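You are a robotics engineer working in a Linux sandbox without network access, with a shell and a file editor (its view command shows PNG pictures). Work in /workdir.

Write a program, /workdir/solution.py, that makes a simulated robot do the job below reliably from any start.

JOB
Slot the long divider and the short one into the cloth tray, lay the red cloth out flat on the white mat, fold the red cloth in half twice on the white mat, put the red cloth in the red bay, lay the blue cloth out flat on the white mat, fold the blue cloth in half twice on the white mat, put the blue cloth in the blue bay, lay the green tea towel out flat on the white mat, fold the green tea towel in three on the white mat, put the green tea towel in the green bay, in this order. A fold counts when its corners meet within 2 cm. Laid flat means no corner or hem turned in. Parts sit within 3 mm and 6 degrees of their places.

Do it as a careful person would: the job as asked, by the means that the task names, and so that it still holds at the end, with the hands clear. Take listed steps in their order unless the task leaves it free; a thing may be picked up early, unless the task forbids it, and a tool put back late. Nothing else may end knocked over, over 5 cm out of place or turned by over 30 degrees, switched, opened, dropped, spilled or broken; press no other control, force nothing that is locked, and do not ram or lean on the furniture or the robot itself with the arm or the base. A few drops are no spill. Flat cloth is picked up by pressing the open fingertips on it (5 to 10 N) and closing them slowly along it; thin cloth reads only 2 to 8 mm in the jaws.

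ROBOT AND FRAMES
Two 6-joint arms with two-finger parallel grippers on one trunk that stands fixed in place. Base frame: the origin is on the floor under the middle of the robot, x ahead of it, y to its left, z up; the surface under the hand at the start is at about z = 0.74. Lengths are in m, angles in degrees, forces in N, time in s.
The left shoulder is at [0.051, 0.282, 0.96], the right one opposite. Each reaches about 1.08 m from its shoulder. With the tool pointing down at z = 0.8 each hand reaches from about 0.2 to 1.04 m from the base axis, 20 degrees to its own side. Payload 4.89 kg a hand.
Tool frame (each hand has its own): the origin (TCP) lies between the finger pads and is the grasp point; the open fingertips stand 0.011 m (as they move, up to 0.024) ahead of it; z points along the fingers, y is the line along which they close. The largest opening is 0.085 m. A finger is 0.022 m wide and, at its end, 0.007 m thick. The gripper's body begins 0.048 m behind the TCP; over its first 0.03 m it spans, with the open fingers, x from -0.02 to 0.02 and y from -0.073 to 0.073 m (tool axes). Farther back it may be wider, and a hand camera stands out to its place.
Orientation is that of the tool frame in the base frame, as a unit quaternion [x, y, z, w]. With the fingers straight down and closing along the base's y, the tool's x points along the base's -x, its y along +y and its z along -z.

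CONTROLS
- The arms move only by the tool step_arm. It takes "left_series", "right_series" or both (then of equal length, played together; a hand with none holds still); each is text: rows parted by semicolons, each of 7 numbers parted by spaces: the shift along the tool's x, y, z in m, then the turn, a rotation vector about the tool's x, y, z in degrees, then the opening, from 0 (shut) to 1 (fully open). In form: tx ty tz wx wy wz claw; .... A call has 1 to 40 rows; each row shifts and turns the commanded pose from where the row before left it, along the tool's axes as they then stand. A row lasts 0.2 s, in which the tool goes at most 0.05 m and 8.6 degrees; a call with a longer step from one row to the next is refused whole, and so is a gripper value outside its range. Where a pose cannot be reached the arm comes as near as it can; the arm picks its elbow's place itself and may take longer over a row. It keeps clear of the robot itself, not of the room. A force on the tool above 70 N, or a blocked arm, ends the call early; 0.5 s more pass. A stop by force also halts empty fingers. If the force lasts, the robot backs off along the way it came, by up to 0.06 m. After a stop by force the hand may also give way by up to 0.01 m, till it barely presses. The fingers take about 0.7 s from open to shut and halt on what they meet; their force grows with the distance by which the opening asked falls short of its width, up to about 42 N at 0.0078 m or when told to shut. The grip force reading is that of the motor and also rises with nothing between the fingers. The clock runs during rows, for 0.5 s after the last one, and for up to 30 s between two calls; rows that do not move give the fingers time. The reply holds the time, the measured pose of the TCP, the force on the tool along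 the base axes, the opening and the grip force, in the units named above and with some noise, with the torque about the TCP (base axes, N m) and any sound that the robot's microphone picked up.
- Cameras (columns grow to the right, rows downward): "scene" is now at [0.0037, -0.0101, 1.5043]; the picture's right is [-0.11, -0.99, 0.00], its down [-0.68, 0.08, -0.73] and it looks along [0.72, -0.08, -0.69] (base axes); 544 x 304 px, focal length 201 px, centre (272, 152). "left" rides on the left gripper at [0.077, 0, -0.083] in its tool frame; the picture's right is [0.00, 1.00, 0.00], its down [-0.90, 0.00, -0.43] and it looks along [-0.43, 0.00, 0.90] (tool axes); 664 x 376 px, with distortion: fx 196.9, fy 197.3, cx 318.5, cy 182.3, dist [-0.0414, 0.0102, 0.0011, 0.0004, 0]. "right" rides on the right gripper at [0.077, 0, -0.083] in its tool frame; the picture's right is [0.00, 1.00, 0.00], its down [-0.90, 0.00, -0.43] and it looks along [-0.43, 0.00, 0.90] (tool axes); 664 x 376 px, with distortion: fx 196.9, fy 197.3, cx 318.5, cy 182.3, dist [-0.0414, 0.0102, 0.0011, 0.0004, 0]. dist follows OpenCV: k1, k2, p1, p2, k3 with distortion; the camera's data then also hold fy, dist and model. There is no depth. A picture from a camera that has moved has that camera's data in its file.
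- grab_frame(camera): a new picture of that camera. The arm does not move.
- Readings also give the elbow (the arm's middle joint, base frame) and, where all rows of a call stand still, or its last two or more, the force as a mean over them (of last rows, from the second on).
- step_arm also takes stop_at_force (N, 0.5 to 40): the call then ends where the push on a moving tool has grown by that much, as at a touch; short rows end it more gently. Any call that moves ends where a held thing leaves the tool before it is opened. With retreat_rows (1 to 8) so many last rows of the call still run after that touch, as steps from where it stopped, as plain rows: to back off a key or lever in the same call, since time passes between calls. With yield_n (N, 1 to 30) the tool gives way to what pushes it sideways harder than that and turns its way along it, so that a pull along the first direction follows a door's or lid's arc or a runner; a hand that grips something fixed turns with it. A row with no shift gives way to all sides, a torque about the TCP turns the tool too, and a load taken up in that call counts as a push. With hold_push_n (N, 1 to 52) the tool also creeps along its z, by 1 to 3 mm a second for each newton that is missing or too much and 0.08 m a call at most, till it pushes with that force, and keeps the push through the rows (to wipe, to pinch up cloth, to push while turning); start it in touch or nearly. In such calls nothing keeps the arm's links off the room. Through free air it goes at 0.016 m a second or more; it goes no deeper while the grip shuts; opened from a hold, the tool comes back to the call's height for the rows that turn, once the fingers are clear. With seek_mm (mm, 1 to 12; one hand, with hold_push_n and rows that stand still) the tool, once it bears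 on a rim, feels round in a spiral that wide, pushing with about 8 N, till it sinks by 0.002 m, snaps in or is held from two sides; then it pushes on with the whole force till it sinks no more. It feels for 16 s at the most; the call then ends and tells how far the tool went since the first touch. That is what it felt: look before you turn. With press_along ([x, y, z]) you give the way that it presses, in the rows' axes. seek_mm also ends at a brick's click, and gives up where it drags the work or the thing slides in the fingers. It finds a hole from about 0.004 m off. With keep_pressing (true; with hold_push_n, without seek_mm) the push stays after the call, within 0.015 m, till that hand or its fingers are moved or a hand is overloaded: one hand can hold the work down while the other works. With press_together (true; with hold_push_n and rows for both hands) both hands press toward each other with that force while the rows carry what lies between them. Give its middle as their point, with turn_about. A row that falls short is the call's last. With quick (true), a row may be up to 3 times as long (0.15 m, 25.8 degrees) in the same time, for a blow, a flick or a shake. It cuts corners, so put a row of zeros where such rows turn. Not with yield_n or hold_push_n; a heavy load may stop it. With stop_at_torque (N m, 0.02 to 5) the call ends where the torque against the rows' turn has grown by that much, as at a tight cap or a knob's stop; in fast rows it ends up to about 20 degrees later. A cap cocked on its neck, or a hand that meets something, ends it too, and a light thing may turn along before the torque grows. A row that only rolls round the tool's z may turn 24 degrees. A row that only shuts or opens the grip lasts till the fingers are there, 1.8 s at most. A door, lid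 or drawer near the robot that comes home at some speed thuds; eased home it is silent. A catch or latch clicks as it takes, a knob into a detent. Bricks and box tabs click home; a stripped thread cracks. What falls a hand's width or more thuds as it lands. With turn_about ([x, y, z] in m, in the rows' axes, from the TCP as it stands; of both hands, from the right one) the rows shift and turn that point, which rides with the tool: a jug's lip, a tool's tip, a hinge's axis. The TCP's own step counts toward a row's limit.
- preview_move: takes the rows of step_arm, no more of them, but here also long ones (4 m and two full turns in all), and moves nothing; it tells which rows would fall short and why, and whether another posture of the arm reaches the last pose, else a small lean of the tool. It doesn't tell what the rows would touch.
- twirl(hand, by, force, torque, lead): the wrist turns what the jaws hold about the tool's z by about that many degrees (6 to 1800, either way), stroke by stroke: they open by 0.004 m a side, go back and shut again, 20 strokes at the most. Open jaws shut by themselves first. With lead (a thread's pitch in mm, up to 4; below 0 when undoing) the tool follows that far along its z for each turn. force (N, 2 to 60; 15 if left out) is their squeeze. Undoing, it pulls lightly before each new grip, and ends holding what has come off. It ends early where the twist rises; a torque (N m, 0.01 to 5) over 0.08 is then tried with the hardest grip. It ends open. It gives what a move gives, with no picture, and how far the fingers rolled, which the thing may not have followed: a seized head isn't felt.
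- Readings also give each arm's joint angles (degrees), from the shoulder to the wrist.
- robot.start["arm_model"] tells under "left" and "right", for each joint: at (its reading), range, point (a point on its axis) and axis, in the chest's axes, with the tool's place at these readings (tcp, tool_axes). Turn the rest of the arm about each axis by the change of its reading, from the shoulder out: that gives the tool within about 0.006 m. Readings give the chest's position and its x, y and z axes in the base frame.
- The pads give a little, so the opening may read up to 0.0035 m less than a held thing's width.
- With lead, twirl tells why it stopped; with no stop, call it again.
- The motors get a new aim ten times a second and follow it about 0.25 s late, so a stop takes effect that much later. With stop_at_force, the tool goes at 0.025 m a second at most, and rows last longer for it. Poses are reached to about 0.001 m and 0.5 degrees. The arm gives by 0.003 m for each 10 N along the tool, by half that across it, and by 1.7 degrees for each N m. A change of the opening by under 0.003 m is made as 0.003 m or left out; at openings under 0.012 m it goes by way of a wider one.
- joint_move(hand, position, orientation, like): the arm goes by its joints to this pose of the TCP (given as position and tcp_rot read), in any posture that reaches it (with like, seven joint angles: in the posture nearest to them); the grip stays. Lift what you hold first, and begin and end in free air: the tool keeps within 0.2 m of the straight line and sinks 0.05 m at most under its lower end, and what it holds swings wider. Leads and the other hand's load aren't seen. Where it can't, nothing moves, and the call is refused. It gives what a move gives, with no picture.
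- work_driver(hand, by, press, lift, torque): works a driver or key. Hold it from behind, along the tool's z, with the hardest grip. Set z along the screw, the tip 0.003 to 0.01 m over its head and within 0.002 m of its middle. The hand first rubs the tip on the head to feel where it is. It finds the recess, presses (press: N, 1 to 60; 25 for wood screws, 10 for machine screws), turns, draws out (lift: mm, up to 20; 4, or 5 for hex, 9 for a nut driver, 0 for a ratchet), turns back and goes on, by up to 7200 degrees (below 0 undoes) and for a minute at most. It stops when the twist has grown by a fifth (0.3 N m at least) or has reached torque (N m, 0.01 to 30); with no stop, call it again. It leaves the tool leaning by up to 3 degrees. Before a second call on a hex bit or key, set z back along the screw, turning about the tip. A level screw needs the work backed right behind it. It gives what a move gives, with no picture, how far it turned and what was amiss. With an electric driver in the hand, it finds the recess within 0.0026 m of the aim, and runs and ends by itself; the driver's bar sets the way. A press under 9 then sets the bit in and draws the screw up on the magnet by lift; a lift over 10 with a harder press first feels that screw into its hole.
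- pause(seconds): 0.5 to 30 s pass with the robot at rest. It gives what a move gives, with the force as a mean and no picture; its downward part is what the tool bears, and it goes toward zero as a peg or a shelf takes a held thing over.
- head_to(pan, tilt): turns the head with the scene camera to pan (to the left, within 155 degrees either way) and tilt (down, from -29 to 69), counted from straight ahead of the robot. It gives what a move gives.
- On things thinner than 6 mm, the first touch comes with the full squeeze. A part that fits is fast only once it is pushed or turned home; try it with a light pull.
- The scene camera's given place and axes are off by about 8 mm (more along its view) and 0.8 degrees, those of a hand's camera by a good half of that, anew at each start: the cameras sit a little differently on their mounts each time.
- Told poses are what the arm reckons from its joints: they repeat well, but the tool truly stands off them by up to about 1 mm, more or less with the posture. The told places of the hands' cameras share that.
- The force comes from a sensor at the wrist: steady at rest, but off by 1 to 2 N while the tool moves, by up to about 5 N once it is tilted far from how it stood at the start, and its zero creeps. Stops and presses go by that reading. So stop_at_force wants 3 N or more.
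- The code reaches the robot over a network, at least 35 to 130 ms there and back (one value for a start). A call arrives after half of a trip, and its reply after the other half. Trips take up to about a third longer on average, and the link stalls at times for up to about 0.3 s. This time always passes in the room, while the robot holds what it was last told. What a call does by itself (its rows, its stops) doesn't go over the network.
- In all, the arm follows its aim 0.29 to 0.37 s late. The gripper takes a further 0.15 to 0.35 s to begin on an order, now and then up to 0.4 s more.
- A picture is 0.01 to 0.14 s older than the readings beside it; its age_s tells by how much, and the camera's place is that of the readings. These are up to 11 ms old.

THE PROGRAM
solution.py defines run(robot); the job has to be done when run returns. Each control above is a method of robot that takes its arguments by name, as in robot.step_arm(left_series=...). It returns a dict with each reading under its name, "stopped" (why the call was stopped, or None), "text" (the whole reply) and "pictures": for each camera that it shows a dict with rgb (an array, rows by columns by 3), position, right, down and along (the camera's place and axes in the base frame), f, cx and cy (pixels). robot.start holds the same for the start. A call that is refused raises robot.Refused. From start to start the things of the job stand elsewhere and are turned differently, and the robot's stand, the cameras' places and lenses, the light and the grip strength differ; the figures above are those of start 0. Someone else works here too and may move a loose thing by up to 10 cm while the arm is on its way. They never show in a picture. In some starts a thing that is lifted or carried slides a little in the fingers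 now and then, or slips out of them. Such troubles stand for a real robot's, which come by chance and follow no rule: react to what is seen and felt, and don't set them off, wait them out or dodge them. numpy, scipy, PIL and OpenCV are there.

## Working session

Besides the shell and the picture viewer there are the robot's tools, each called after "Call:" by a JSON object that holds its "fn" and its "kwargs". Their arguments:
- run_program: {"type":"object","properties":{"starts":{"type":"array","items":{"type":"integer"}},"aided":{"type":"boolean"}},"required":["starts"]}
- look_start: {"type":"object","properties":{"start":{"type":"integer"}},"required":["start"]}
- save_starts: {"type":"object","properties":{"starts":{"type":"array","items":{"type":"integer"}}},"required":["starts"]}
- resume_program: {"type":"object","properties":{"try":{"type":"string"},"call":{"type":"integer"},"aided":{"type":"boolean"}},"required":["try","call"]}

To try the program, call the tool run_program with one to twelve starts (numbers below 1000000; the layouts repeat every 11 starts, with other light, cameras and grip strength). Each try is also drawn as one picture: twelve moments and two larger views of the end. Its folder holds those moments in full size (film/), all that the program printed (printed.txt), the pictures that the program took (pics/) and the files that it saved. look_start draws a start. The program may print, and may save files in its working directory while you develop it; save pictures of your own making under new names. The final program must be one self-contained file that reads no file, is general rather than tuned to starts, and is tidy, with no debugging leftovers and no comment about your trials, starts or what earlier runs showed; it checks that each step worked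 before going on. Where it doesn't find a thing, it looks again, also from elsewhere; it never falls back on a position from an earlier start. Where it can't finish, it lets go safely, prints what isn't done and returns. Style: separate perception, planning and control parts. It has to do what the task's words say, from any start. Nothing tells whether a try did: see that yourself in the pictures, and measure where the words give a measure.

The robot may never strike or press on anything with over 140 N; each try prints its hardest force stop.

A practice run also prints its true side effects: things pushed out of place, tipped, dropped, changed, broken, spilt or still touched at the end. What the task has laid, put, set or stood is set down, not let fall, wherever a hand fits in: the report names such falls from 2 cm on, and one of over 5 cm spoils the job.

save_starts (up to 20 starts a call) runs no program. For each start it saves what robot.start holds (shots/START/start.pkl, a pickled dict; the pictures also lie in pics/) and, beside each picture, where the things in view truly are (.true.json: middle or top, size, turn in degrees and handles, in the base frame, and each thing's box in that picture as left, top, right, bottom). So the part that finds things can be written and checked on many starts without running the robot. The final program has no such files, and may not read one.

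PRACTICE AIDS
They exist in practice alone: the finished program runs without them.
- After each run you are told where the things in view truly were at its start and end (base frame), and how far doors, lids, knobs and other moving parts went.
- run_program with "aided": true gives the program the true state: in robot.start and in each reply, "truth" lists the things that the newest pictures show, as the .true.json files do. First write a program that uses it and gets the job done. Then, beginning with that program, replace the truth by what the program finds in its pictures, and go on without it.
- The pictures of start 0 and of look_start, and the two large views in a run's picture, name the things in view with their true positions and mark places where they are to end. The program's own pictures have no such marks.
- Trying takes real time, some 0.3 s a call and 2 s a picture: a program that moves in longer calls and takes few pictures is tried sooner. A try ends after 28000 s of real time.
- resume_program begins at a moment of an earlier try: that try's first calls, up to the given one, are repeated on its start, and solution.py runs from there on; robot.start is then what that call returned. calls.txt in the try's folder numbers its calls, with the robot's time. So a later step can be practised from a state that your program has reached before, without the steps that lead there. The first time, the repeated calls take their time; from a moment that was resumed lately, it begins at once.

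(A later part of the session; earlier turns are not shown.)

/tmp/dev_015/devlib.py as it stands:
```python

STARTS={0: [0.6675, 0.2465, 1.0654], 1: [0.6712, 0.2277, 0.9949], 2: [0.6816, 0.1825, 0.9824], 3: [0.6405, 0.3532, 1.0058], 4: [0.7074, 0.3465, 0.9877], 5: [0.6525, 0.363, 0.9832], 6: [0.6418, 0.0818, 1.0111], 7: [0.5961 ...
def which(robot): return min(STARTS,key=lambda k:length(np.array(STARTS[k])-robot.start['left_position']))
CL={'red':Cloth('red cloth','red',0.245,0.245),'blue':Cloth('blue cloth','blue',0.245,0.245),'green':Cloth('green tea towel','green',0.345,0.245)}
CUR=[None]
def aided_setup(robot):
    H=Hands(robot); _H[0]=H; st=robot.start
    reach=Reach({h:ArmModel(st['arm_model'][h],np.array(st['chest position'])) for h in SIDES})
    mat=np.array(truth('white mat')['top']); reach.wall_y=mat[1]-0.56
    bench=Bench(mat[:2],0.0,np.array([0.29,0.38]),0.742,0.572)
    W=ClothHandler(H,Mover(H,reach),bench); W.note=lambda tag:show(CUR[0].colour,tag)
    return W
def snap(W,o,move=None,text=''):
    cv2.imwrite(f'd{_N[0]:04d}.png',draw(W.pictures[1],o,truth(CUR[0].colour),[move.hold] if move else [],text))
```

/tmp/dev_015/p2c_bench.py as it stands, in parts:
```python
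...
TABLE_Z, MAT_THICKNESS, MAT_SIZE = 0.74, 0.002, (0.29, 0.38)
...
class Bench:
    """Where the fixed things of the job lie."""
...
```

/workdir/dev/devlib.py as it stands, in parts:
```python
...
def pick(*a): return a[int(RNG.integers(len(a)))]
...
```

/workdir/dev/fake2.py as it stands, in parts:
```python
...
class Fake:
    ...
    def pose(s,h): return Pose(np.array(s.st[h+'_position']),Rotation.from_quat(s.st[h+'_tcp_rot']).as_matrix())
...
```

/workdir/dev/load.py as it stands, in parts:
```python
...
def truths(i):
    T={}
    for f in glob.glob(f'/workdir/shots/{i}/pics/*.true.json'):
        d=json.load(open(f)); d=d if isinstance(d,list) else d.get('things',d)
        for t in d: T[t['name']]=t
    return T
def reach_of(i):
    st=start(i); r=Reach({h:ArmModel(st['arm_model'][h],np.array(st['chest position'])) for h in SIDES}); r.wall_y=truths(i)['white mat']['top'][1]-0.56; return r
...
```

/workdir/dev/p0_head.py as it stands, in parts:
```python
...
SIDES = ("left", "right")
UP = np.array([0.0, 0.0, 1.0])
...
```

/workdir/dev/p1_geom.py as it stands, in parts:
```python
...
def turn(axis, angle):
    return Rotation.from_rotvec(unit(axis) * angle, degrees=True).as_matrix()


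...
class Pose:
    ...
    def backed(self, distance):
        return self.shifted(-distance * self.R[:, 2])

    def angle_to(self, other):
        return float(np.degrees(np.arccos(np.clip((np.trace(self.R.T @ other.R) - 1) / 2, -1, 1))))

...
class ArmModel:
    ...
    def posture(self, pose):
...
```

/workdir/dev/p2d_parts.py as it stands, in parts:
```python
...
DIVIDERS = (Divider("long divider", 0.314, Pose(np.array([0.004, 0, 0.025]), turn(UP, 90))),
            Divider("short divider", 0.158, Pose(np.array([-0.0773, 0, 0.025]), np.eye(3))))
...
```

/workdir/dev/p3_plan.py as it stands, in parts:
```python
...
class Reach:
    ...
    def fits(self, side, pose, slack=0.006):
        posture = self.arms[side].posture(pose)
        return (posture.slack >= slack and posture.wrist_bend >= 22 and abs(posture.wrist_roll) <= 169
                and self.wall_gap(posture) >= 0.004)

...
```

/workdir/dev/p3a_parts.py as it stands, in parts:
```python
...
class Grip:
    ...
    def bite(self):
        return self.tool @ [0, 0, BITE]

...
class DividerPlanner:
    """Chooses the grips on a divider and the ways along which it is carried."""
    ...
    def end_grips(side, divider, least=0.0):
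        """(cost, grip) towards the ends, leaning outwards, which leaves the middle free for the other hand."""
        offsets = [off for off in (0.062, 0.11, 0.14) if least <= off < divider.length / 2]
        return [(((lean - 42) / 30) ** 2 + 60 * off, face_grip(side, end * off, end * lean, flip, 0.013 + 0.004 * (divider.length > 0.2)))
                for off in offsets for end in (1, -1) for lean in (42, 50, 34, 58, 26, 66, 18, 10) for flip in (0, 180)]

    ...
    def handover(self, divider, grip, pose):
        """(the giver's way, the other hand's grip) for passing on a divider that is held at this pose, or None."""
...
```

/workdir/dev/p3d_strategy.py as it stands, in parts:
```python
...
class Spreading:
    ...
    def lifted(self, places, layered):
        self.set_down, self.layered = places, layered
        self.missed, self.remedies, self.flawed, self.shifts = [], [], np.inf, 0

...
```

```bash
cd /workdir; tail -12 runs/028_start0/log.txt | cut -c1-200; cat dev/p3a_parts.py dev/p4c_parts.py
```

```text
                      ~~~~~~~~~~~^^^^^^^
  File "solution.py", line 2378, in spread
    step = spreading.next_step(outline, list(others.values()))
  File "solution.py", line 2557, in g
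    if after: after(self,r,*a,**k)
              ~~~~~^^^^^^^^^^^^^^^
  File "solution.py", line 2599, in _planned
    text=f"{h.kind[0]}{pn} {h.promise:.2f} d{dr}{'F'*flip} s{sp:.0f}"; picture(W,o,text,h.places)
                                                 ~~~^~~~~
TypeError: can't multiply sequence by non-int of type 'numpy.bool'

real 393.13764691352844


# --- Dividers ------------------------------------------------------------------------

BITE = 0.012                # the middle of the pads' bite lies this far ahead of the TCP
EDGE_CLAW = 0.76            # the opening with which the fingers come down round a lying divider
CARRY_Z = TABLE_Z + 0.125   # a divider's middle is carried at this height


@dataclass
class Grip:
    """Which hand holds a divider, and where its tool stands in the divider's frame."""
    side: str
    tool: Pose

    @property
    def bite(self):
        return self.tool @ [0, 0, BITE]

    @property
    def on_edges(self):
        return abs(self.tool.R[2, 1]) > 0.7

    def suits_slotting(self):
        return self.side == "right" and abs(self.bite[0]) < 0.05 and self.tool.R[2, 2] < -0.85 and self.bite[2] > -0.005


def face_grip(side, along, lean, flip, depth=0.013):
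    """A grip on both faces just under the top edge; lean swings the wrist out towards the divider's positive end."""
    R = turn([0, 1, 0], lean) @ tool_down(flip)
    return Grip(side, Pose(np.array([along, 0, PLATE_HEIGHT / 2 - depth]) - BITE * R[:, 2], R))


class DividerPlanner:
    """Chooses the grips on a divider and the ways along which it is carried."""

    def __init__(self, reach, bench):
        self.reach, self.bench = reach, bench
        self.meeting = np.array([bench.mat[0], max(bench.mat[1], -0.2), CARRY_Z])

    @staticmethod
    def end_grips(side, divider, least=0.0):
        """(cost, grip) towards the ends, leaning outwards, which leaves the middle free for the other hand."""
        offsets = [off for off in (0.062, 0.11, 0.14) if least <= off < divider.length / 2]
        return [(((lean - 42) / 30) ** 2 + 60 * off, face_grip(side, end * off, end * lean, flip, 0.013 + 0.004 * (divider.length > 0.2)))
                for off in offsets for end in (1, -1) for lean in (42, 50, 34, 58, 26, 66, 18, 10) for flip in (0, 180)]

    @staticmethod
    def slotting_grips(divider):
        """(cost, grip) of the right hand near the middle, clear of the ribs that the long divider has there."""
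        least = 0.024 if divider.length > 0.2 else 0.0
        return [((off / 0.02) ** 2 + (lean / 12) ** 2, face_grip("right", end * (least + off), end * lean, flip))
                for end in (1, -1) for off in (0.0, 0.01, 0.02) for lean in (0, 12, 24) for flip in (0, 180)]

    def way(self, grip, start, goal):
        """The tool's poses for carrying a divider from one pose to another without dipping it, or None."""
        swing = wrap(bearing(goal.R[:, 0]) - bearing(start.R[:, 0]))
        for swing in (swing, swing - 360 * np.sign(swing)):
            count = max(2, int(abs(swing) / 15) + 1, int(length(goal.p - start.p) / 0.06) + 1)
            tipped = Pose(start.p, turn(UP, -swing) @ goal.R)
            righting = [start.towards(tipped, k) for k in np.linspace(0, 1, int(start.angle_to(tipped) / 15) + 2)]
            poses = [pose @ grip.tool for pose in righting[:-1] * (start.angle_to(tipped) > 4) + [
                Pose(start.p + k * (goal.p - start.p), turn(UP, k * swing) @ tipped.R) for k in np.linspace(0, 1, count + 1)]]
            rolls = [self.reach.arms[grip.side].posture(pose).wrist_roll for pose in poses]
            if all(self.reach.fits(grip.side, pose, 0.002) for pose in poses[1:]) and abs(np.diff(rolls)).max() < 90:
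                return poses[1:]
        return None

    def lifted(self, grip, pose):
        """The poses through which a gripped divider rises out of its stand or slots and up to the height for carrying."""
        inward = at_height(unit((self.reach.arms[grip.side].base - pose.p)[:2]), 0)
        return [pose.raised(0.04 if grip.suits_slotting() else 0.022), Pose(at_height(pose.p, CARRY_Z), pose.R).shifted(0.025 * inward)]

    def can_lift(self, grip, pose):
        return all(self.reach.fits(grip.side, p @ grip.tool, 0.003) for p in [pose] + self.lifted(grip, pose))

    def tipped(self, grip, pose):
        """The divider's pose in this grip; where it stands too far off for an upright hand, the grip tips it."""
        for tip in sorted(range(-45, 46, 3), key=abs):
            spin = turn([1, 0, 0], tip)
            held = pose @ Pose(grip.bite - spin @ grip.bite, spin)
            tool = held @ grip.tool
            if (self.reach.fits(grip.side, tool.backed(0.05)) and self.can_lift(grip, held)
                    and self.reach.clear_above(grip.side, tool, TABLE_Z + 0.025)):
                return held
        return None

    def righted(self, grip, pose):
        """(cost, pose) to which a divider's stand can be drawn, by little, so that this grip holds the divider upright."""
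        inward = at_height(unit((self.reach.arms[grip.side].base - pose.p)[:2]), 0)
        moves = [(max(shift / 0.05, abs(spin) / 30), shift, spin) for shift in np.arange(0, 0.04, 0.004) for spin in range(-24, 25, 3)]
        for cost, shift, spin in sorted(moves):
            drawn = Pose(pose.p + shift * inward, turn(UP, spin) @ pose.R)
            if self.can_lift(grip, drawn):
                return 40 * cost, drawn
        return np.inf, pose

    def pick(self, divider, pose, in_stand):
        """(grip, the divider's poses from being gripped to being lifted) for a standing divider."""
        options = []
        for cost, grip in (option for side in SIDES for option in self.end_grips(side, divider, in_stand * divider.length / 3)):
            held = self.tipped(grip, pose)
            if held:
                tip = held.angle_to(pose)
                extra, free = self.righted(grip, pose) if in_stand and tip > 4 else (0.0, held)
                options.append((cost + extra + tip / 2 + 8 * (grip.side == "right"), grip, [held, free] + self.lifted(grip, free)))
        for cost, grip in self.slotting_grips(divider):
            if self.can_lift(grip, pose) and self.reach.fits(grip.side, (pose @ grip.tool).backed(0.07)):
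                options.append((cost - 10, grip, [pose, pose] + self.lifted(grip, pose)))
        for cost, grip, poses in sorted(options, key=lambda option: option[0]):
            if cost < np.inf and (grip.suits_slotting() or self.handover(divider, grip, poses[-1])):
                return grip, poses
        raise Setback(f"the {divider.name} is out of reach")

    def pick_lying(self, divider, pose, tray):
        """(side, the tool's pose) for taking a lying divider by its two long edges, or None."""
        options = []
        offsets = (0.05, 0.06) if divider.length < 0.2 else (0.06, 0.09, 0.12, 0.14)
        for side, along, end, flip in itertools.product(SIDES, offsets, (1, -1), (0, 180)):
            place, R = pose @ [end * along, 0, 0], tool_down(bearing(pose.R[:, 0]) + flip)
            fingers = tray.inverse() @ (Pose(place, R) @ list(itertools.product((-0.011, 0.011), (-0.04, 0.04), (0,))))
            outmost, floor = abs(fingers[:, :2]).max(axis=1), self.bench.height_at(place)
            walls = np.minimum(abs(outmost - TRAY_HALF), np.where(outmost < TRAY_HALF, abs(fingers[:, 0]), 1))
            floor = max(tray.p[2] if outmost.max() < TRAY_HALF else floor, place[2] - 0.014)
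            tool = Pose(at_height(place, floor + finger_reach(EDGE_CLAW)), R)
            grip = Grip(side, pose.inverse() @ tool)
            if ((walls.min() > 0.012 or floor > TABLE_Z + TRAY_RIM - 0.012) and self.can_lift(grip, pose)
                    and self.handover(divider, grip, self.lifted(grip, pose)[-1])):
                options.append((10 * along + (side == "right") + (walls.min() < 0.025), side, tool))
        return min(options, key=lambda option: option[0])[1:] if options else None

    def draw_free(self, divider, pose, tray):
        """(side, the tool's pose, its shift) for drawing a lying divider to where the fingers get round it."""
        in_tray = abs((tray.inverse() @ pose.p)[:2]).max() < TRAY_HALF
        goal = tray @ [-0.07, 0, 0] if in_tray else at_height(self.bench.mat, TABLE_Z)
        for along, side in itertools.product((0.025, -0.025, divider.length / 2 - 0.02, 0.02 - divider.length / 2), SIDES[::1 - 2 * in_tray]):
            place = pose @ [along, 0, 0]
            tool = self.reach.lean(side, Pose(place.copy(), tool_down(self.reach.outward(side, place))))
            if tool and self.reach.clear_above(side, tool.raised(0.02), TABLE_Z + 0.01):
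                way = at_height(goal - place, 0)
                return side, tool.shifted(-finger_reach(0) * tool.R[:, 2]), min(0.08, length(way)) * unit(way)
        raise Setback(f"the {divider.name} lies out of reach")

    def handover(self, divider, grip, pose):
        """(the giver's way, the other hand's grip) for passing on a divider that is held at this pose, or None."""
        taker = other_side(grip.side)
        wanted = self.slotting_grips(divider) if taker == "right" else self.end_grips(taker, divider)
        wanted = [(cost, w) for cost, w in wanted if abs(w.bite[0] - grip.bite[0]) > 0.055 and w.bite[0] * grip.bite[0] <= 0]
        tilt = turn([1, 0, 0], -45 * np.sign(grip.tool.R[1, 2]) * grip.on_edges)
        options = []
        for (cost, take), yaw, shift in itertools.product(wanted, range(0, 360, 15), (0.0, 0.1)):
            wrists = turn(UP, yaw) @ tilt @ (grip.tool.backed(0.2).p - take.tool.backed(0.2).p)
            uncrossed = unit(wrists[:2])[1] * (1 if grip.side == "left" else -1)
            if uncrossed > 0.2:
                swing = wrap(yaw - bearing(pose.R[:, 0]))
                options.append((cost + 3 * (1 - uncrossed) + (swing / 120) ** 2 + 5 * shift, take, yaw, shift))
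        for _, take, yaw, shift in sorted(options, key=lambda option: option[0]):
            meet = Pose(self.meeting + [0, shift, 0], turn(UP, yaw) @ tilt)
            tools = {grip.side: meet @ grip.tool, taker: meet @ take.tool}
            if (all(self.reach.fits(s, p) and self.reach.fits(s, p.backed(0.06)) for s, p in tools.items())
                    and self.reach.apart(tools) > 0.018):
                way = self.way(grip, pose, meet)
                if way:
                    return way, take
        return None

    def to_mat(self, grip, pose):
        """The tool's way for bringing a held divider over the mat, upright and facing the robot if that can be."""
        goals = sorted((Pose(self.meeting, turn(UP, yaw)) for yaw in (90, -90)), key=pose.angle_to) * (not grip.on_edges)
        ways = (self.way(grip, pose, goal) for goal in goals + [Pose(self.meeting, pose.R)])
        return next(filter(None, ways), [pose @ grip.tool])

    def to_seat(self, divider, grip, pose, tray):
        """(the tool's way to over the divider's seat, that seat the right way round for this grip)."""
        seats = [tray @ divider.seat @ Pose(np.zeros(3), turn(UP, flip)) for flip in (0, 180)]
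        for seat in sorted(seats, key=pose.angle_to):
            way = self.way(grip, pose, Pose(at_height(seat.p, CARRY_Z), seat.R))
            if way and self.reach.fits(grip.side, seat @ grip.tool):
                return way, seat
        raise Setback(f"there is no way to bring the {divider.name} to its slots")


class Tray:
    """Keeps track of where the loose tray stands."""

    def __init__(self, mover, bench):
        self.mover = mover
        self.pose = Pose(at_height(bench.mat + turn(UP, bench.yaw)[:2, :2] @ [0.03, -0.37], TABLE_Z), turn(UP, bench.yaw))

    def bay(self, colour):
        return self.pose @ Pose(at_height(BAYS[colour], 0.0), np.eye(3))

    def look(self, colours, bearings=(-35, 40)):
        """Updates the pose from the labels of these colours; returns the pictures."""
        pictures = []
        for yaw, distance in [(yaw, 0.24) for yaw in bearings] + [(0, 0.36), (70, 0.3), (-70, 0.3)]:
            pictures += self.mover.look_at("right", self.pose.p, [yaw, yaw - 15, yaw + 15], distance=distance, steepness=72)
            pose = len(pictures) >= len(bearings) and find_tray(pictures, self.pose, colours)
            if pose:
                self.pose = pose
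                return pictures
        raise Setback("the tray was not found")


class DividerHandler:
    """Finds the dividers, picks them up, passes them to the right hand and slots them into the tray."""

    def __init__(self, hands, mover, bench, tray):
        self.hands, self.mover, self.bench, self.tray = hands, mover, bench, tray
        self.reach = mover.reach
        self.planner = DividerPlanner(self.reach, bench)
        self.grip = None            # how the divider in work is held
        self.last_seen = {}         # where each divider was when a hand last had it
        self.stands = []            # where dividers stood in a stand, which looks much like one lying down

    def note(self, tag, *things):
        pass

    def look_at_face(self, side, pose, askew=0.0, **how):
        facing = wrap(bearing(pose.R[:, 0]) + 90, 180)
        return self.mover.look_at(side, pose.p, [facing + askew + k for k in (0, 15, -15, 30, -30, 50, -50)], **how)

    def search(self, divider, middle, lying):
        """The pose of a divider near a place, seen first from afar and then from close by, or None."""
        side = SIDES[bool(lying and middle[1] < self.bench.mat[1] + 0.05)]
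        self.mover.rest(other_side(side))
        pictures = [p for yaw in (-25, 20) for p in self.mover.look_at(side, middle, [yaw, yaw - 20, yaw + 20], distance=0.4,
                                                                       steepness=65 if lying else 50)]
        tried = list(self.stands) if lying else []
        for rough, _ in pictures and find_divider(pictures, divider, middle, 0.25, lying):
            if all(length((rough.p - place)[:2]) > 0.05 for place in tried):
                tried.append(rough.p)
                close = self.look_at_face(side, rough, 20, steepness=42) + self.look_at_face(side, rough, -20, steepness=80 if lying else 66)
                for pose, sure in close and find_divider(close, divider, rough.p, 0.12, lying):
                    if sure and 0.58 < pose.p[0] < 1.2 and abs(pose.p[1] - self.bench.mat[1]) < 0.52:
                        return ribs_down(close, divider, pose) if lying else pose
        return None

    def locate(self, divider):
        """The pose of a divider that is in no hand."""
        places = [(self.bench.mat + shift, False) for shift in ([0.27, 0.25], [0.24, 0.33], [0.3, 0.1], [0.05, 0.0])]
        if divider.name in self.last_seen:
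            near = self.last_seen[divider.name][:2]
            if length(near - self.tray.pose.p[:2]) < TRAY_HALF and self.seated(divider):
                return self.tray.pose @ divider.seat
            places = [(near + shift, lying) for shift in ([0, 0], [0.04, 0.08]) for lying in (False, True)] + places[:1]
        for middle, lying in places:
            pose = self.search(divider, at_height(middle, TABLE_Z), lying)
            if pose:
                return pose
        raise Setback(f"the {divider.name} was not found")

    def has_hold(self, grip):
        low, high = (0.04, 0.055) if grip.on_edges else (0.0008, 0.006)
        return low < self.hands.opening(grip.side) < high

    def held_pose(self):
        return self.hands.pose(self.grip.side) @ self.grip.tool.inverse()

    def check_hold(self, divider):
        self.last_seen[divider.name] = self.held_pose().p
        if not self.has_hold(self.grip):
            raise Setback(f"the {self.grip.side} hand does not hold the {divider.name}")

    def close_on(self, divider, grip, seen, held):
        """Brings the open fingers over the top edge of a divider that is seen at one pose and shuts them for holding it at another."""
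        hands, side, tool = self.hands, grip.side, held @ grip.tool
        claw = side + "_claw"
        self.mover.go({side: tool.backed(0.07)}, settle=True, **{claw: 1.0})
        if not top_edge_shows(hands.look(side), divider, seen):
            raise Setback(f"the {divider.name} is no longer where it was")
        hands.move({claw: 0.36}, {side: tool.backed(0.034)}, dict(rows=2))
        if hands.move({side: tool.backed(-0.002)}, stop_at_force=5):
            hands.move({side: tool.backed(0.07)})
            raise Setback(f"the fingers met something on their way to the {divider.name}")
        hands.move({side: tool, claw: 0.15, "rows": 5}, dict(rows=3))
        self.note("half shut", divider, held)
        hands.move({claw: 0.0})
        self.note("shut", divider, held)

    def carry(self, divider, tools, speed=0.14):
        stopped = self.hands.move(*[{self.grip.side: tool, "speed": speed} for tool in tools], dict(rows=2))
        self.check_hold(divider)
        if stopped:
            raise Setback(f"carrying the {divider.name} was cut short: {stopped}")

    def measure(self, divider):
        """Corrects the grip by what the other hand's camera sees."""
        grip, pose, pictures = self.grip, self.held_pose(), []
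        spread = [0.01, 0.005, 0, 5, 0, 6] if grip.on_edges else [0.01, 0, 0.01, 0, 6, 0]
        for askew in (0, 25, -25, 50, -50):
            pictures += self.look_at_face(other_side(grip.side), pose, askew, distance=0.2, steepness=75 if grip.on_edges else 45)
            self.check_hold(divider)
            seen, agree = fit_pose(pictures[-2:], [divider.panel], pose, spread, (0.03, 0.012, 0.006, 0.003, 0.002))
            self.note("measured", divider, seen, agree)
            if np.fmax(agree[1], agree[3]) > 0.6 and agree[2] > 0.6 and len(pictures) > grip.on_edges:
                self.grip = Grip(grip.side, seen.inverse() @ self.hands.pose(grip.side))
                return
        raise Setback(f"the {divider.name} is not to be seen in the hand")

    def pick_standing(self, divider, pose):
        in_stand = pose.p[2] > TABLE_Z + (PLATE_HEIGHT + STAND_FLOOR) / 2 and length(pose.p - self.tray.pose.p) > TRAY_HALF
        grip, poses = self.planner.pick(divider, pose, in_stand)
        self.stands += [pose.p] * bool(in_stand)
        self.mover.rest(other_side(grip.side))
        self.close_on(divider, grip, pose, poses[0])
        self.grip = grip
        self.check_hold(divider)
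        self.carry(divider, [pose @ grip.tool for pose in poses[1:3]], speed=0.04)
        self.carry(divider, [poses[3] @ grip.tool])

    def pick_lying(self, divider, pose):
        """Takes a lying divider by its edges; where the fingers cannot get round it, only draws it to a freer place."""
        hands, plan = self.hands, self.planner.pick_lying(divider, pose, self.tray.pose)
        self.last_seen[divider.name] = pose.p
        if plan is None:
            side, tool, shift = self.planner.draw_free(divider, pose, self.tray.pose)
            push = self.mover.touch({side: tool}, 0.0, slack=0.012)[side]
            hands.nudge({side: [((push - 5) / ARM_STIFFNESS * UP, 0.0)] + [(shift / 12, 0.0)] * 12 + [(0.04 * UP, 0.0)]})
            return
        side, tool = plan
        push = self.mover.touch({side: tool}, EDGE_CLAW)[side]
        claws = np.linspace(EDGE_CLAW, PLATE_HEIGHT / MAX_OPENING, 5)
        rises = np.diff(finger_reach(claws)) + push / ARM_STIFFNESS / 4
        hands.nudge({side: [(rise * UP, claw) for rise, claw in zip(rises, claws[1:])] + [(0 * UP, 0.45), (0 * UP, 0.0)]})
        self.grip = Grip(side, pose.inverse() @ hands.pose(side))
        self.note("edges", divider, pose)
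        self.check_hold(divider)
        self.carry(divider, [pose @ self.grip.tool for pose in self.planner.lifted(self.grip, pose)], speed=0.06)

    def hand_over(self, divider):
        """Passes the divider to the other hand."""
        giver = self.grip.side
        self.mover.rest(other_side(giver))
        for _ in range(3):
            plan = self.planner.handover(divider, self.grip, self.held_pose())
            if plan is None:
                raise Setback(f"the {divider.name} cannot be passed on")
            way, take = plan
            self.carry(divider, way)
            expected = self.held_pose()
            self.measure(divider)
            if length(expected.p - self.held_pose().p) < 0.012:
                break
        self.close_on(divider, take, self.held_pose(), self.held_pose())
        if not self.has_hold(take):
            raise Setback(f"the {take.side} hand missed the {divider.name}")
        self.hands.move({giver + "_claw": self.hands.opening(giver) / MAX_OPENING + 0.35}, {giver: self.hands.pose(giver).backed(0.07)})
        self.grip = take

    def feel_down(self, divider, aim):
        """Lowers the divider past the rim step by step; returns None if it is in, else the end (1 or -1; 0 for both) that met something."""
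        hands, side = self.hands, self.grip.side
        for height in (0.037, 0.036):
            self.carry(divider, [aim.raised(height) @ self.grip.tool], speed=0.05)
        self.note("over", divider, self.held_pose())
        force, torque = hands.force(side), hands.torque(side)
        for height in (0.031, 0.029, 0.027, 0.024, 0.02):
            hands.nudge({side: [((aim.p[2] + height - self.held_pose().p[2]) * UP, 0.0)] + [(0 * UP, 0.0)] * 3})
            push, twist = (hands.force(side) - force)[2], (hands.torque(side) - torque) @ aim.R[:, 1]
            self.note("step", divider, self.held_pose(), height, push, twist)
            if push > 5 or abs(twist) > 0.14:
                return -np.sign(twist) * (abs(twist) > 0.03 * push)
        return None

    def insert(self, divider):
        """Brings the divider over its slots, lowers it into them, trying beside its aim where it meets the rim, and lets go."""
        hands, side = self.hands, self.grip.side
        self.mover.rest(other_side(side))
        for _ in range(3):
            way, seat = self.planner.to_seat(divider, self.grip, self.held_pose(), self.tray.pose)
            self.carry(divider, way)
            pictures = [hands.look(side)]
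            if tray_is_at(pictures[0], self.tray.pose):
                break
            self.note("tray moved", divider, self.held_pose())
            self.carry(divider, [hands.pose(side).shifted([-0.04, 0.05, 0.04])])
            self.tray.pose = find_tray(pictures + [hands.look(side)], self.tray.pose, list(BAYS)) or self.tray.pose
        along = 0.0
        for aside in (0.0, 0.0, 0.0, 0.0025, 0.0025, -0.0025, -0.0025):
            aim = seat.shifted(seat.R @ [along, aside, 0])
            end = self.feel_down(divider, aim)
            if end is None:
                break
            along -= 0.0015 * end
        else:
            raise Setback(f"the {divider.name} does not find its slots")
        hands.nudge({side: [(-0.002 * UP, 0.0)] * 14}, stop_at_force=10)
        self.check_hold(divider)
        self.note("down", divider, self.held_pose())
        if self.held_pose().p[2] - seat.p[2] > 0.004:
            raise Setback(f"the {divider.name} sticks in its slots")
        hands.move({side + "_claw": 0.3}, {side: hands.pose(side).raised(0.08)})
        self.grip = None

    def seated(self, divider):
        """Whether the divider is seen to stand at its seat."""
        facing = wrap(bearing((self.tray.pose @ divider.seat).R[:, 1]), 180)
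        pictures = self.tray.look(list(BAYS), (-35, 40) if abs(facing) < 45 else (-70, 70))
        return stands_at(pictures, divider, self.tray.pose @ divider.seat)

    def regroup(self):
        """After a setback, lifts the hands clear; a hand that still holds the divider keeps it."""
        hands = self.hands
        self.grip = self.grip if self.grip and self.has_hold(self.grip) else None
        for side in SIDES:
            pose, keeps = hands.pose(side), self.grip and self.grip.side == side
            if not keeps:
                hands.move({side + "_claw": max(hands.claw[side], hands.opening(side) / MAX_OPENING + 0.3)}, {side: pose.backed(0.05)})
            elif self.held_pose().p[2] < CARRY_Z - 0.01:
                hands.move({side: pose.raised(CARRY_Z - self.held_pose().p[2]), "speed": 0.06})

    def show(self, divider):
        """Brings the held divider upright over the mat, where the other hand's camera sees its face."""
        pose = self.held_pose()
        if length(pose.p - self.planner.meeting) > 0.13 or abs(pose.R[0, 1]) < 0.85:
            self.mover.rest(other_side(self.grip.side))
            self.carry(divider, self.planner.to_mat(self.grip, pose))

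    def advance(self, divider):
        """Takes the next step with a divider; returns whether it is now in its slots."""
        if self.grip is None:
            pose = self.locate(divider)
            self.note("located", divider, pose)
            (self.pick_standing if abs(pose.R[2, 2]) > 0.8 else self.pick_lying)(divider, pose)
        elif not self.grip.suits_slotting():
            self.hand_over(divider)
        else:
            self.show(divider)
            self.measure(divider)
            if self.grip.suits_slotting():
                self.insert(divider)
                return self.seated(divider)
        return False

    def put_down(self):
        """Sets a divider that is still held down on the mat."""
        if self.grip:
            hands, side = self.hands, self.grip.side
            self.mover.rest(other_side(side))
            hands.move(*[{side: tool, "speed": 0.14} for tool in self.planner.to_mat(self.grip, self.held_pose())])
            hands.move({side: hands.pose(side).raised(TABLE_Z - CARRY_Z)}, stop_at_force=4)
            hands.move({side + "_claw": 1.0}, {side: hands.pose(side).backed(0.08)})
            self.grip = None

    def slot(self, divider):
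        """Slots one divider into the tray."""
        troubles = [f"the {divider.name} is not seen in its slots"]
        self.tray.look(list(BAYS), (0, 80, -80))
        for _ in range(18):
            try:
                if self.advance(divider):
                    return
            except Setback as setback:
                troubles.append(str(setback))
                self.note("setback", divider, self.tray.pose, setback)
                self.regroup()
                if troubles.count(str(setback)) == 4:
                    break
        self.put_down()
        raise Setback(troubles[-1])
```

```bash
cd /workdir; sed -i "s/{'F'\*flip}/{'F'*int(flip)}/" dev/devlib.py; cat dev/p2d_parts.py; cat > /tmp/t3.py <<'P'
exec(open('/workdir/dev/load.py').read())
for i in (0,7,8,10,4,2,3,5,9):
    T=truths(i); r=reach_of(i); my=T['white mat']['top'][1]; pl=DividerPlanner(r,Bench(np.array([0.74,my]),0.0,np.array([0.29,0.38]),0.742,0.572))
    for D in DIVIDERS:
        t=T[D.name]; pose=Pose(np.array(t['centre']),turn(UP,t['yaw']))
        try:
            g,ps=pl.pick(D,pose,t['centre'][2]>0.768); print(i,D.name,t['centre'],t['yaw'],g.side,g.bite,'lean',round(np.degrees(np.arccos(-g.tool.R[2,2]))),'tip',round(ps[0].angle_to(pose)),'free',round(ps[1].angle_to(pose)),(ps[1].p-pose.p))
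        except Setback as e: print(i,D.name,t['centre'],t['yaw'],e)
P
python3 /tmp/t3.py
```

```text
# --- Tray and dividers ---------------------------------------------------------------

PLATE_HEIGHT, PLATE_THICKNESS = 0.05, 0.003
TRAY_FLOOR, TRAY_RIM, STAND_FLOOR = 0.004, 0.035, 0.006     # heights over the table
TRAY_HALF = 0.16            # from the tray's middle to its walls
LABEL_SIZE = (0.040, 0.110)
BAYS = {"red": (-0.0775, 0.08), "blue": (-0.0775, -0.08), "green": (0.0815, 0.0)}   # a label lies in each bay's middle


@dataclass
class Panel:
    """A flat rectangle of a thing, by its corners in the thing's own frame; its colour may also be "dark"."""
    corners: np.ndarray
    colour: str
    thickness: float = 0.0

    def points(self, along, across):
        """A raster on the panel; along and across run from -1 to 1 between its edges."""
        a, b, _, d = self.corners
        return (b + d) / 2 + np.reshape(along, (1, -1, 1)) * (a - b) / 2 + np.reshape(across, (-1, 1, 1)) * (a - d) / 2


@dataclass
class Divider:
    """A plate whose x runs along it and whose z is up; seat is its place in the frame of the tray's floor."""
    name: str
    length: float
    seat: Pose

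    @property
    def panel(self):
        signs = np.array([[1, 0, 1], [-1, 0, 1], [-1, 0, -1], [1, 0, -1]])
        return Panel(signs * [self.length / 2, 0, PLATE_HEIGHT / 2], "dark", PLATE_THICKNESS)


DIVIDERS = (Divider("long divider", 0.314, Pose(np.array([0.004, 0, 0.025]), turn(UP, 90))),
            Divider("short divider", 0.158, Pose(np.array([-0.0773, 0, 0.025]), np.eye(3))))


def label(colour):
    signs = np.array([[1, 1, 0], [-1, 1, 0], [-1, -1, 0], [1, -1, 0]])
    return Panel(at_height(BAYS[colour], 0) + signs * at_height(LABEL_SIZE, 0) / 2, colour)


def clear_of_fingers(picture):
    """The part of a hand's picture that its own open fingers leave free, whatever it shows."""
    rows, columns = np.indices(picture.rgb.shape[:2])
    aside, down = abs(columns - picture.centre[0]) / picture.focal[0], (rows - picture.centre[1]) / picture.focal[1]
    return (down < 0.08) | ((down < 0.58) & ((aside < 0.18 + 0.5 * down) | (aside > 0.5 + 1.2 * down)))


def shade(picture):
    """How far each pixel is from black; a tint counts as brightness."""
    rgb = cv2.GaussianBlur(picture.rgb, (0, 0), 0.6)
    return np.where(clear_of_fingers(picture), 2.5 * rgb.max(axis=2) - 1.5 * rgb.min(axis=2) + 4, np.nan)


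def likeness(picture, panel, pose):
    """An image that is near 1 where the picture shows the panel's colour, less elsewhere and nan where it is hidden."""
    if panel.colour != "dark":
        return np.where(clear_of_fingers(picture), np.clip(colour_score(picture.rgb, panel.colour) / 3.5, 0, 1), np.nan)
    levels = shade(picture)
    face = picture.sample(levels, pose @ panel.points(np.linspace(-0.8, 0.8, 25), np.linspace(-0.7, 0.7, 7)), np.nan)
    return 1.5 - 0.5 * levels / (np.nanpercentile(face, 40) if np.isfinite(face).any() else np.nan)


def sight_edge(picture, image, a, b, centre, search):
    """Rays to where the image falls off going outward over the edge from a to b, and how many places were in view."""
    along = unit(b - a)
    spots = a + np.arange(0.007, length(b - a) - 0.006, 0.006)[:, None] * along
    outward = unit(np.cross(along, spots - picture.pose.p))
    outward *= np.sign(outward[0] @ (a - centre))
    step = length(centre - picture.pose.p) / picture.focal[0] / 3
    count = int(search / step) + 10
    points = spots[:, None] + outward[:, None] * (np.arange(-count, count + 1) * step)[None, :, None]
    profiles = np.mean([picture.sample(image, points + shift * along, np.nan) for shift in (-0.002, 0, 0.002)], axis=0)
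    falls = -ndimage.gaussian_filter1d(profiles, 2.0, axis=1, order=1)
    found, shown = [], np.isfinite(profiles[:, count - 7:count + 8]).all(axis=1)
    for k in np.flatnonzero(shown):
        profile, fall = profiles[k], np.nan_to_num(falls[k])
        inside, outside = np.fmax(np.roll(profile, 6), np.roll(profile, 9)), np.roll(profile, -6)
        fits = (inside > 0.55) & (inside - outside > 0.14) & (fall > np.maximum(np.roll(fall, 1), 0)) & (fall >= np.roll(fall, -1))
        fits[:9] = fits[-9:] = False
        if fits.any():
            index = int(np.argmax(fits * fall / (1 + (np.arange(len(fall)) / count - 1) ** 2)))
            found.append(unit(spots[k] + outward[k] * (peak_near(fall, index) - count) * step - picture.pose.p))
    return np.array(found), int(shown.sum())


def fit_pose(pictures, panels, pose, spread, searches=(0.012, 0.006, 0.003, 0.002)):
    """Moves a thing's pose until its panels' edges meet those in the pictures.

    spread tells how far it may shift along and turn about its own axes. Returns the pose and, for each edge,
    the share of its places in view that agree, which is nan where no picture shows it.
    """
    edges = [(panel, k) for panel in panels for k in range(4)]
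    spread, x = np.r_[spread, 0.0005], np.zeros(7)       # the last number is how far blur swells the panels

    def moved(x):
        return pose @ small_pose(x * spread)

    def placed(edge, x):
        panel, k = edges[edge]
        corners = moved(x) @ panel.corners
        return corners[k], corners[(k + 1) % 4], corners.mean(axis=0), panel

    def misses(sighting, x):
        edge, eye, rays = sighting
        a, b, centre, panel = placed(edge, x)
        outward = unit(np.cross(b - a, rays))
        outward *= np.sign(outward[0] @ (a - centre))
        return outward @ (a - eye) + x[6] * spread[6] + panel.thickness / 2 * abs(outward @ unit(np.cross(b - a, centre - a)))

    for search in searches:
        sightings, shown = [], np.zeros(len(edges))
        for picture, (number, panel) in itertools.product(pictures, enumerate(panels)):
            image = likeness(picture, panel, moved(x))
            for edge in range(4 * number, 4 * number + 4):
                rays, count = sight_edge(picture, image, *placed(edge, x)[:3], search + panel.thickness / 2)
                shown[edge] += count
                sightings += [(edge, picture.pose.p, rays)] * (len(rays) > 0)
        if not sightings:
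            return pose, np.where(shown > 2, 0.0, np.nan)
        x = optimize.least_squares(lambda x: np.concatenate([misses(s, x) / (search / 4) for s in sightings] + [x]),
                                   x, loss="soft_l1", max_nfev=25).x
    agree = np.zeros(len(edges))
    for sighting in sightings:
        agree[sighting[0]] += (abs(misses(sighting, x)) < 0.9 * searches[-1]).sum()
    return moved(x), np.where(shown > 2, agree / np.maximum(shown, 1), np.nan)


def best_matches(layers, grid, shapes, yaws, count=1):
    """(place, yaw) of the best matches of a pattern on a grid; shapes gives its weights, a function of x and y, for each layer."""
    cells, found = Grid((0.0, 0.0), 60.5 * grid.cell, grid.cell).points(0.0)[..., :2] + grid.cell / 2, []
    for yaw in yaws:
        x, y = np.moveaxis(cells @ turn(UP, yaw)[:2, :2], -1, 0)
        score = sum(cv2.filter2D(layer.astype(np.float32), -1, shape(x, y).astype(np.float32), borderType=cv2.BORDER_CONSTANT)
                    for layer, shape in zip(layers, shapes))
        for _ in range(count):
            _, top, _, pixel = cv2.minMaxLoc(score)
            found.append((top, grid.to_world(pixel), yaw))
            cv2.circle(score, pixel, int(0.015 / grid.cell), -1.0, -1)
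    matches = []
    for _, place, yaw in sorted(found, key=lambda match: -match[0]):
        if all(length(place - other) > 0.015 or abs(wrap(yaw - was, 180)) > 12 for other, was in matches):
            matches.append((place, yaw))
    return matches[:count]


def evenly(mask):
    return mask / max(mask.sum(), 1)


def find_tray(pictures, near, colours):
    """The pose of the tray's floor from the labels of these colours, or None."""
    grid, z = Grid(near.p, 0.27, 0.003), TABLE_Z + TRAY_FLOOR
    layers = [np.clip(colour_map(pictures, colour, grid, z)[0], 0, 2) for colour in colours]

    def shape(middle):
        def weights(x, y):
            beyond = np.maximum(abs(x - middle[0]) - LABEL_SIZE[0] / 2, abs(y - middle[1]) - LABEL_SIZE[1] / 2)
            return evenly(beyond < 0) - evenly((beyond > 0) & (beyond < 0.015))
        return weights

    (place, yaw), = best_matches(layers, grid, [shape(BAYS[c]) for c in colours], bearing(near.R[:, 0]) + np.arange(-30, 31, 3))
    pose, agree = fit_pose(pictures, [label(c) for c in colours], Pose(at_height(place, z), turn(UP, yaw)),
                           [0.01, 0.01, 0.001, 0, 0, 3], (0.005, 0.003, 0.002))
    return Pose(at_height(pose.p, z), turn(UP, bearing(pose.R[:, 0]))) if (agree > 0.6).sum() > 1.5 * len(colours) else None


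def tray_is_at(picture, tray):
    """Whether the labels that a picture shows lie where this pose of the tray has them."""
    seen, agree = fit_pose([picture], [label(c) for c in BAYS], tray, [0.005, 0.005, 0, 0, 0, 2], (0.004, 0.002))
    return (agree > 0.6).sum() >= 4 and length(seen.p - tray.p) < 0.003 and seen.angle_to(tray) < 1.2


def divider_guesses(pictures, divider, near, half, lying):
    """Rough poses for a standing or a lying divider within half of a place."""
    grid, end = Grid(near, half + divider.length / 2, 0.003), divider.length / 2
    images = [np.clip((135 - shade(p)) / 55, 0, 1) for p in pictures]

    def dark_at(heights):
        samples = np.array([p.sample(image, grid.points(TABLE_Z + z), np.nan) for p, image in zip(pictures, images) for z in heights])
        return np.nansum(samples, axis=0) / (np.isfinite(samples).sum(axis=0) + 0.2 * len(heights))

    def band(x, y, along, across):
        return evenly((abs(x) >= along[0]) & (abs(x) < along[1]) & (abs(y) >= across[0]) & (abs(y) < across[1]))

    def plate(width):
        return lambda x, y: band(x, y, (0, end), (0, width)) - 0.6 * band(x, y, (end + 0.004, end + 0.022), (0, width))

    if lying:
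        layers = [dark_at((0.008,))] * 2
        shapes = [plate(0.02), lambda x, y: -0.8 * band(x, y, (0, end), (0.029, 0.045))]
    else:
        layers = [dark_at((0.024, 0.034, 0.044)), dark_at((0.062, 0.068))]
        shapes = [plate(0.003), lambda x, y: -0.7 * band(x, y, (0, end), (0, 0.003))]
    return [Pose(at_height(place, TABLE_Z + (0.008 if lying else 0.028)), turn(UP, yaw) @ turn([1, 0, 0], 90 * lying))
            for place, yaw in best_matches(layers, grid, shapes, np.arange(0, 180, 3), count=3)]


def find_divider(pictures, divider, near, half, lying):
    """The poses that fit a divider's edges, the best first, each with whether it is beyond doubt."""
    fits = []
    for guess in divider_guesses(pictures, divider, near, half, lying):
        spread = [0.01, 0.01, 0.01, 12, 3, 5] if lying else [0.01, 0.01, 0.003, 0, 0, 3]
        pose, agree = fit_pose(pictures, [divider.panel], guess, spread, (0.012, 0.006, 0.003, 0.0025))
        top, foot, ends = np.nan_to_num([agree[0], agree[2], np.fmin(agree[1], agree[3])])
        sure = ends > 0.25 and (min(top, foot) > 0.45 if lying else top > 0.6 and abs(pose.p[2] - guess.p[2]) < 0.009)
        fits.append((top + foot + np.nansum(agree[1::2]) + sure, pose, sure))
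    return [(pose, sure) for score, pose, sure in sorted(fits, key=lambda fit: -fit[0]) if score > 0.6]


def ribs_down(pictures, divider, pose):
    """A lying divider's pose, turned so that the ribs at its middle, if it has any, are at its foot."""
    def unevenness(across):
        points = pose @ divider.panel.points(np.linspace(-0.1, 0.1, 33), across)
        return np.nansum([np.nan_to_num(p.sample(shade(p), points, np.nan).std(axis=1)) for p in pictures])

    heights = np.linspace(0.35, 0.8, 6)
    return pose if unevenness(-heights) >= unevenness(heights) else pose @ Pose(np.zeros(3), turn([0, 1, 0], 180))


def top_edge_shows(picture, divider, pose):
    """Whether a picture from close by shows a divider's dark edge where this pose has it."""
    line = pose @ divider.panel.points(np.linspace(-0.9, 0.9, 40), [0.9])
    levels = np.array([picture.sample(shade(picture), line + k * pose.R[:, 1], np.nan)[0] for k in np.arange(-6, 7) / 1000]).min(axis=0)
    return (levels > 135).sum() <= 0.35 * np.isfinite(levels).sum()


def stands_at(pictures, divider, pose):
    """Whether all of a divider's face shows darker at this pose than the tray's floor round about."""
    ratios = []
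    for picture in pictures:
        face, beyond = (picture.sample(shade(picture), pose @ divider.panel.points(np.linspace(-0.8, 0.8, 30), across), np.nan)
                        for across in (np.linspace(-0.5, 0.6, 5), np.r_[-3:-1.6:4j, 1.6:3:4j]))
        if np.isfinite(face).mean() > 0.5:
            ratios.append(np.nanpercentile(face, 80) / np.nanpercentile(beyond, 70))
    return bool(ratios) and min(ratios) < 0.72
0 long divider [1.071, 0.129, 0.765] 50.0 right [-0.11   0.     0.008] lean 42 tip 0 free 0 [0. 0. 0.]
0 short divider [0.936, 0.209, 0.771] -85.0 left [-0.062  0.     0.012] lean 42 tip 0 free 0 [0. 0. 0.]
7 long divider [1.073, 0.195, 0.765] 78.0 the long divider is out of reach
7 short divider [0.93, 0.202, 0.771] -92.0 left [-0.062  0.     0.012] lean 42 tip 0 free 0 [0. 0. 0.]
8 long divider [1.109, 0.263, 0.765] -86.0 the long divider is out of reach
8 short divider [0.933, 0.28, 0.771] -90.0 left [-0.062  0.     0.012] lean 42 tip 0 free 0 [0. 0. 0.]
10 long divider [1.098, 0.28, 0.765] -104.0 the long divider is out of reach
10 short divider [0.93, 0.21, 0.771] -93.0 left [-0.062  0.     0.012] lean 42 tip 0 free 0 [0. 0. 0.]
4 long divider [0.964, 0.29, 0.765] -94.0 left [-0.062  0.     0.008] lean 10 tip 0 free 0 [0. 0. 0.]
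4 short divider [1.058, 0.19, 0.771] -108.0 left [0.062 0.    0.012] lean 34 tip 39 free 21 [-0.035  0.008  0.   ]
2 long divider [1.031, 0.042, 0.771] -63.0 left [-0.11   0.     0.008] lean 42 tip 0 free 0 [0. 0. 0.]
2 short divider [0.992, 0.022, 0.771] -63.0 left [-0.062  0.     0.012] lean 42 tip 0 free 0 [0. 0. 0.]
3 long divider [1.009, 0.194, 0.771] -65.0 left [-0.11   0.     0.008] lean 42 tip 0 free 0 [0. 0. 0.]
3 short divider [0.969, 0.175, 0.771] -65.0 left [-0.062  0.     0.012] lean 42 tip 0 free 0 [0. 0. 0.]
5 long divider [0.984, 0.158, 0.771] -92.0 left [-0.11   0.     0.008] lean 42 tip 6 free 3 [0. 0. 0.]
5 short divider [0.94, 0.16, 0.771] -92.0 left [-0.062  0.     0.012] lean 42 tip 0 free 0 [0. 0. 0.]
9 long divider [0.978, -0.108, 0.771] -81.0 left [-0.11   0.     0.008] lean 42 tip 0 free 0 [0. 0. 0.]
9 short divider [0.935, -0.114, 0.771] -81.0 left [-0.062  0.     0.012] lean 42 tip 0 free 0 [0. 0. 0.]
```

```bash
cd /workdir; for s in 7 8 10; do grep -v '^\[' runs/016_start$s/log.txt | cut -c1-170 | head -9; echo; done; cat > /tmp/t4.py <<'P'
exec(open('/workdir/dev/load.py').read())
for i in (7,8,10):
    T=truths(i); r=reach_of(i); my=T['white mat']['top'][1]; pl=DividerPlanner(r,Bench(np.array([0.74,my]),0.0,np.array([0.29,0.38]),0.742,0.572))
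    D=DIVIDERS[0]; t=T[D.name]; pose=Pose(np.array(t['centre']),turn(UP,t['yaw'])); n=0
    for side in SIDES:
      for cost,grip in pl.end_grips(side,D):
        for tip in sorted(range(-66, 67, 3), key=abs):
            spin = turn([1, 0, 0], tip); held = pose @ Pose(grip.bite - spin @ grip.bite, spin); tool = held @ grip.tool
            if r.fits(side,tool) and r.fits(side,tool.backed(0.05)):
                po=r.arms[side].posture(tool); n+=1
                if grip.tool.R[1,1]>0 and n%3==0: print(i,side,grip.bite[0],'lean',round(np.degrees(np.arccos(-grip.tool.R[2,2]))),'tip',tip,'lift',[r.fits(side,p@grip.tool,0.003) for p in pl.lifted(grip,held)],'clear',round((po.balls[5:-1,2]-po.radii[5:-1]).min()-TABLE_Z,3),'handover',bool(pl.handover(D,grip,pl.lifted(grip,held)[-1])))
                break
P
python3 /tmp/t4.py | sed 's/np\.//g'
```

```text
  survey Bench(mat=array([ 0.739, -0.079]), yaw=np.float64(-0.108892000967066), mat_size=array([0.289, 0.379]), mat_z=np.float64(0.7412564360968642), edge_x=np.float64(0.
/workdir/runs/016_start7
  variant 0.028 {'long divider': [1, 0.5447205629976781], 'short divider': [0, 0.6766155151748909]}
    * located long divider [1.074 0.195 0.764] err [ 0.5 -0.8 -0.6] yaw 0.3 pitch 0.0 up 1.00 true [1.073, 0.195, 0.765] 78.0 0 | stand ([0.952, 0.202, 0.751], -92.0, 0) 
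    * half shut long divider [1.077 0.195 0.766] err [ -0.6 -17.9  -7.4] yaw 11.3 pitch 0.0 up 0.81 true [1.059, 0.199, 0.761] 67.0 52
    * shut long divider [1.077 0.195 0.766] err [2.1 1.6 3.1] yaw 0.3 pitch 0.0 up 0.81 true [1.08, 0.192, 0.764] 78.0 36 | stand ([0.952, 0.202, 0.751], -92.0, 0) tray (
    * measured long divider [ 0.739 -0.077  0.828] err [0.  0.4 0.2] yaw -0.1 pitch 13.7 up 0.97 true [0.739, -0.077, 0.828] 90.0 14 [0.922 1.    1.    0.571]
    * measured long divider [ 0.739 -0.076  0.839] err [-0.2  0.8 -0.4] yaw -0.0 pitch 11.1 up 0.98 true [0.74, -0.076, 0.839] 90.0 11 [0.922 1.    1.    0.571]
    * measured long divider [ 0.74  -0.076  0.84 ] err [-0.2 -0.3 -0.5] yaw 0.0 pitch 10.8 up 0.98 true [0.74, -0.076, 0.841] 90.0 11 [0.902 1.    0.98  0.286]

  survey Bench(mat=array([ 0.739, -0.03 ]), yaw=np.float64(0.0009078051654289036), mat_size=array([0.289, 0.379]), mat_z=np.float64(0.7422283825932983), edge_x=np.float64
/workdir/runs/016_start8
  variant 0.017 {'long divider': [0, 0.43691345608823806], 'short divider': [0, 0.4222767643414803]}
    * located long divider [1.108 0.262 0.765] err [-0.8  1.  -0. ] yaw -0.3 pitch 0.0 up 1.00 true [1.109, 0.263, 0.765] -86.0 0 | stand ([0.955, 0.28, 0.751], -90.0, 0)
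    * half shut long divider [1.115 0.263 0.767] err [ -0.6 -17.2  -4.1] yaw 9.7 pitch 0.0 up 0.84 true [1.098, 0.262, 0.761] -96.0 52
    * shut long divider [1.115 0.263 0.767] err [ 1.5  0.5 -2.1] yaw 1.7 pitch 0.0 up 0.84 true [1.114, 0.261, 0.769] -88.0 34 | stand ([0.955, 0.28, 0.751], -90.0, 0) tr
  FORCED DROP
    * setback long divider [ 0.769 -0.4    0.744] err [-226.6 -554.3   -3. ] yaw -74.0 pitch 0.0 up 1.00 true [0.996, 0.154, 0.747] -106.0 90 the left hand does not hold 
    * located long divider [0.995 0.154 0.746] err [-0.6 -0.5 -0.5] yaw 0.4 pitch 1.1 up -0.01 true [0.996, 0.154, 0.747] -106.0 90 | stand ([0.955, 0.28, 0.751], -90.0, 

  survey Bench(mat=array([ 0.741, -0.08 ]), yaw=np.float64(0.07848297926195287), mat_size=array([0.29, 0.38]), mat_z=np.float64(0.7418457229360192), edge_x=np.float64(0.5
/workdir/runs/016_start10
  variant 0.028 {'long divider': [0, 0.8759411487991045], 'short divider': [0, 0.3919318099247544]}
    * located long divider [1.099 0.28  0.765] err [ 0.3 -1.2 -0.3] yaw -0.0 pitch 0.0 up 1.00 true [1.098, 0.28, 0.765] -104.0 0 | stand ([0.952, 0.209, 0.751], -93.0, 0
    * half shut long divider [1.103 0.279 0.766] err [ -0.9 -16.7  -4.9] yaw -10.0 pitch 0.0 up 0.81 true [1.087, 0.284, 0.76] -94.0 53
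    * shut long divider [1.103 0.279 0.766] err [-1.6  1.  -3.2] yaw -2.0 pitch 0.0 up 0.81 true [1.102, 0.281, 0.769] -102.0 36 | stand ([0.952, 0.209, 0.751], -93.0, 0)
  FORCED DROP
    * setback long divider [ 0.77  -0.451  0.744] err [ -16.1 -420.7   -4. ] yaw 39.9 pitch 0.0 up 1.00 true [0.787, -0.03, 0.748] 140.0 90 the left hand does not hold th
    * setback long divider [ 0.77  -0.451  0.744] err [ -16.8 -420.7   -4. ] yaw 40.0 pitch 0.0 up 1.00 true [0.787, -0.03, 0.748] 140.0 90 the long divider was not found

7 left 0.062 lean 18 tip -36 lift [True, True] clear 0.039 handover False
7 left -0.062 lean 10 tip -36 lift [True, True] clear 0.041 handover False
7 left 0.11 lean 10 tip -36 lift [True, True] clear 0.041 handover False
7 left 0.14 lean 18 tip -42 lift [True, True] clear 0.032 handover False
7 left -0.14 lean 10 tip -42 lift [True, True] clear 0.034 handover False
8 left -0.06199999999999999 lean 26 tip 39 lift [True, True] clear 0.033 handover False
8 left -0.11 lean 34 tip 42 lift [True, True] clear 0.026 handover False
8 left -0.11 lean 10 tip 33 lift [True, True] clear 0.044 handover False
8 left -0.14 lean 18 tip 33 lift [True, True] clear 0.042 handover False
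10 left 0.062 lean 18 tip 39 lift [True, True] clear 0.035 handover False
10 left -0.062 lean 10 tip 45 lift [True, True] clear 0.03 handover False
10 left 0.11 lean 10 tip 36 lift [True, True] clear 0.041 handover False
10 left 0.14 lean 18 tip 39 lift [True, True] clear 0.035 handover False
```

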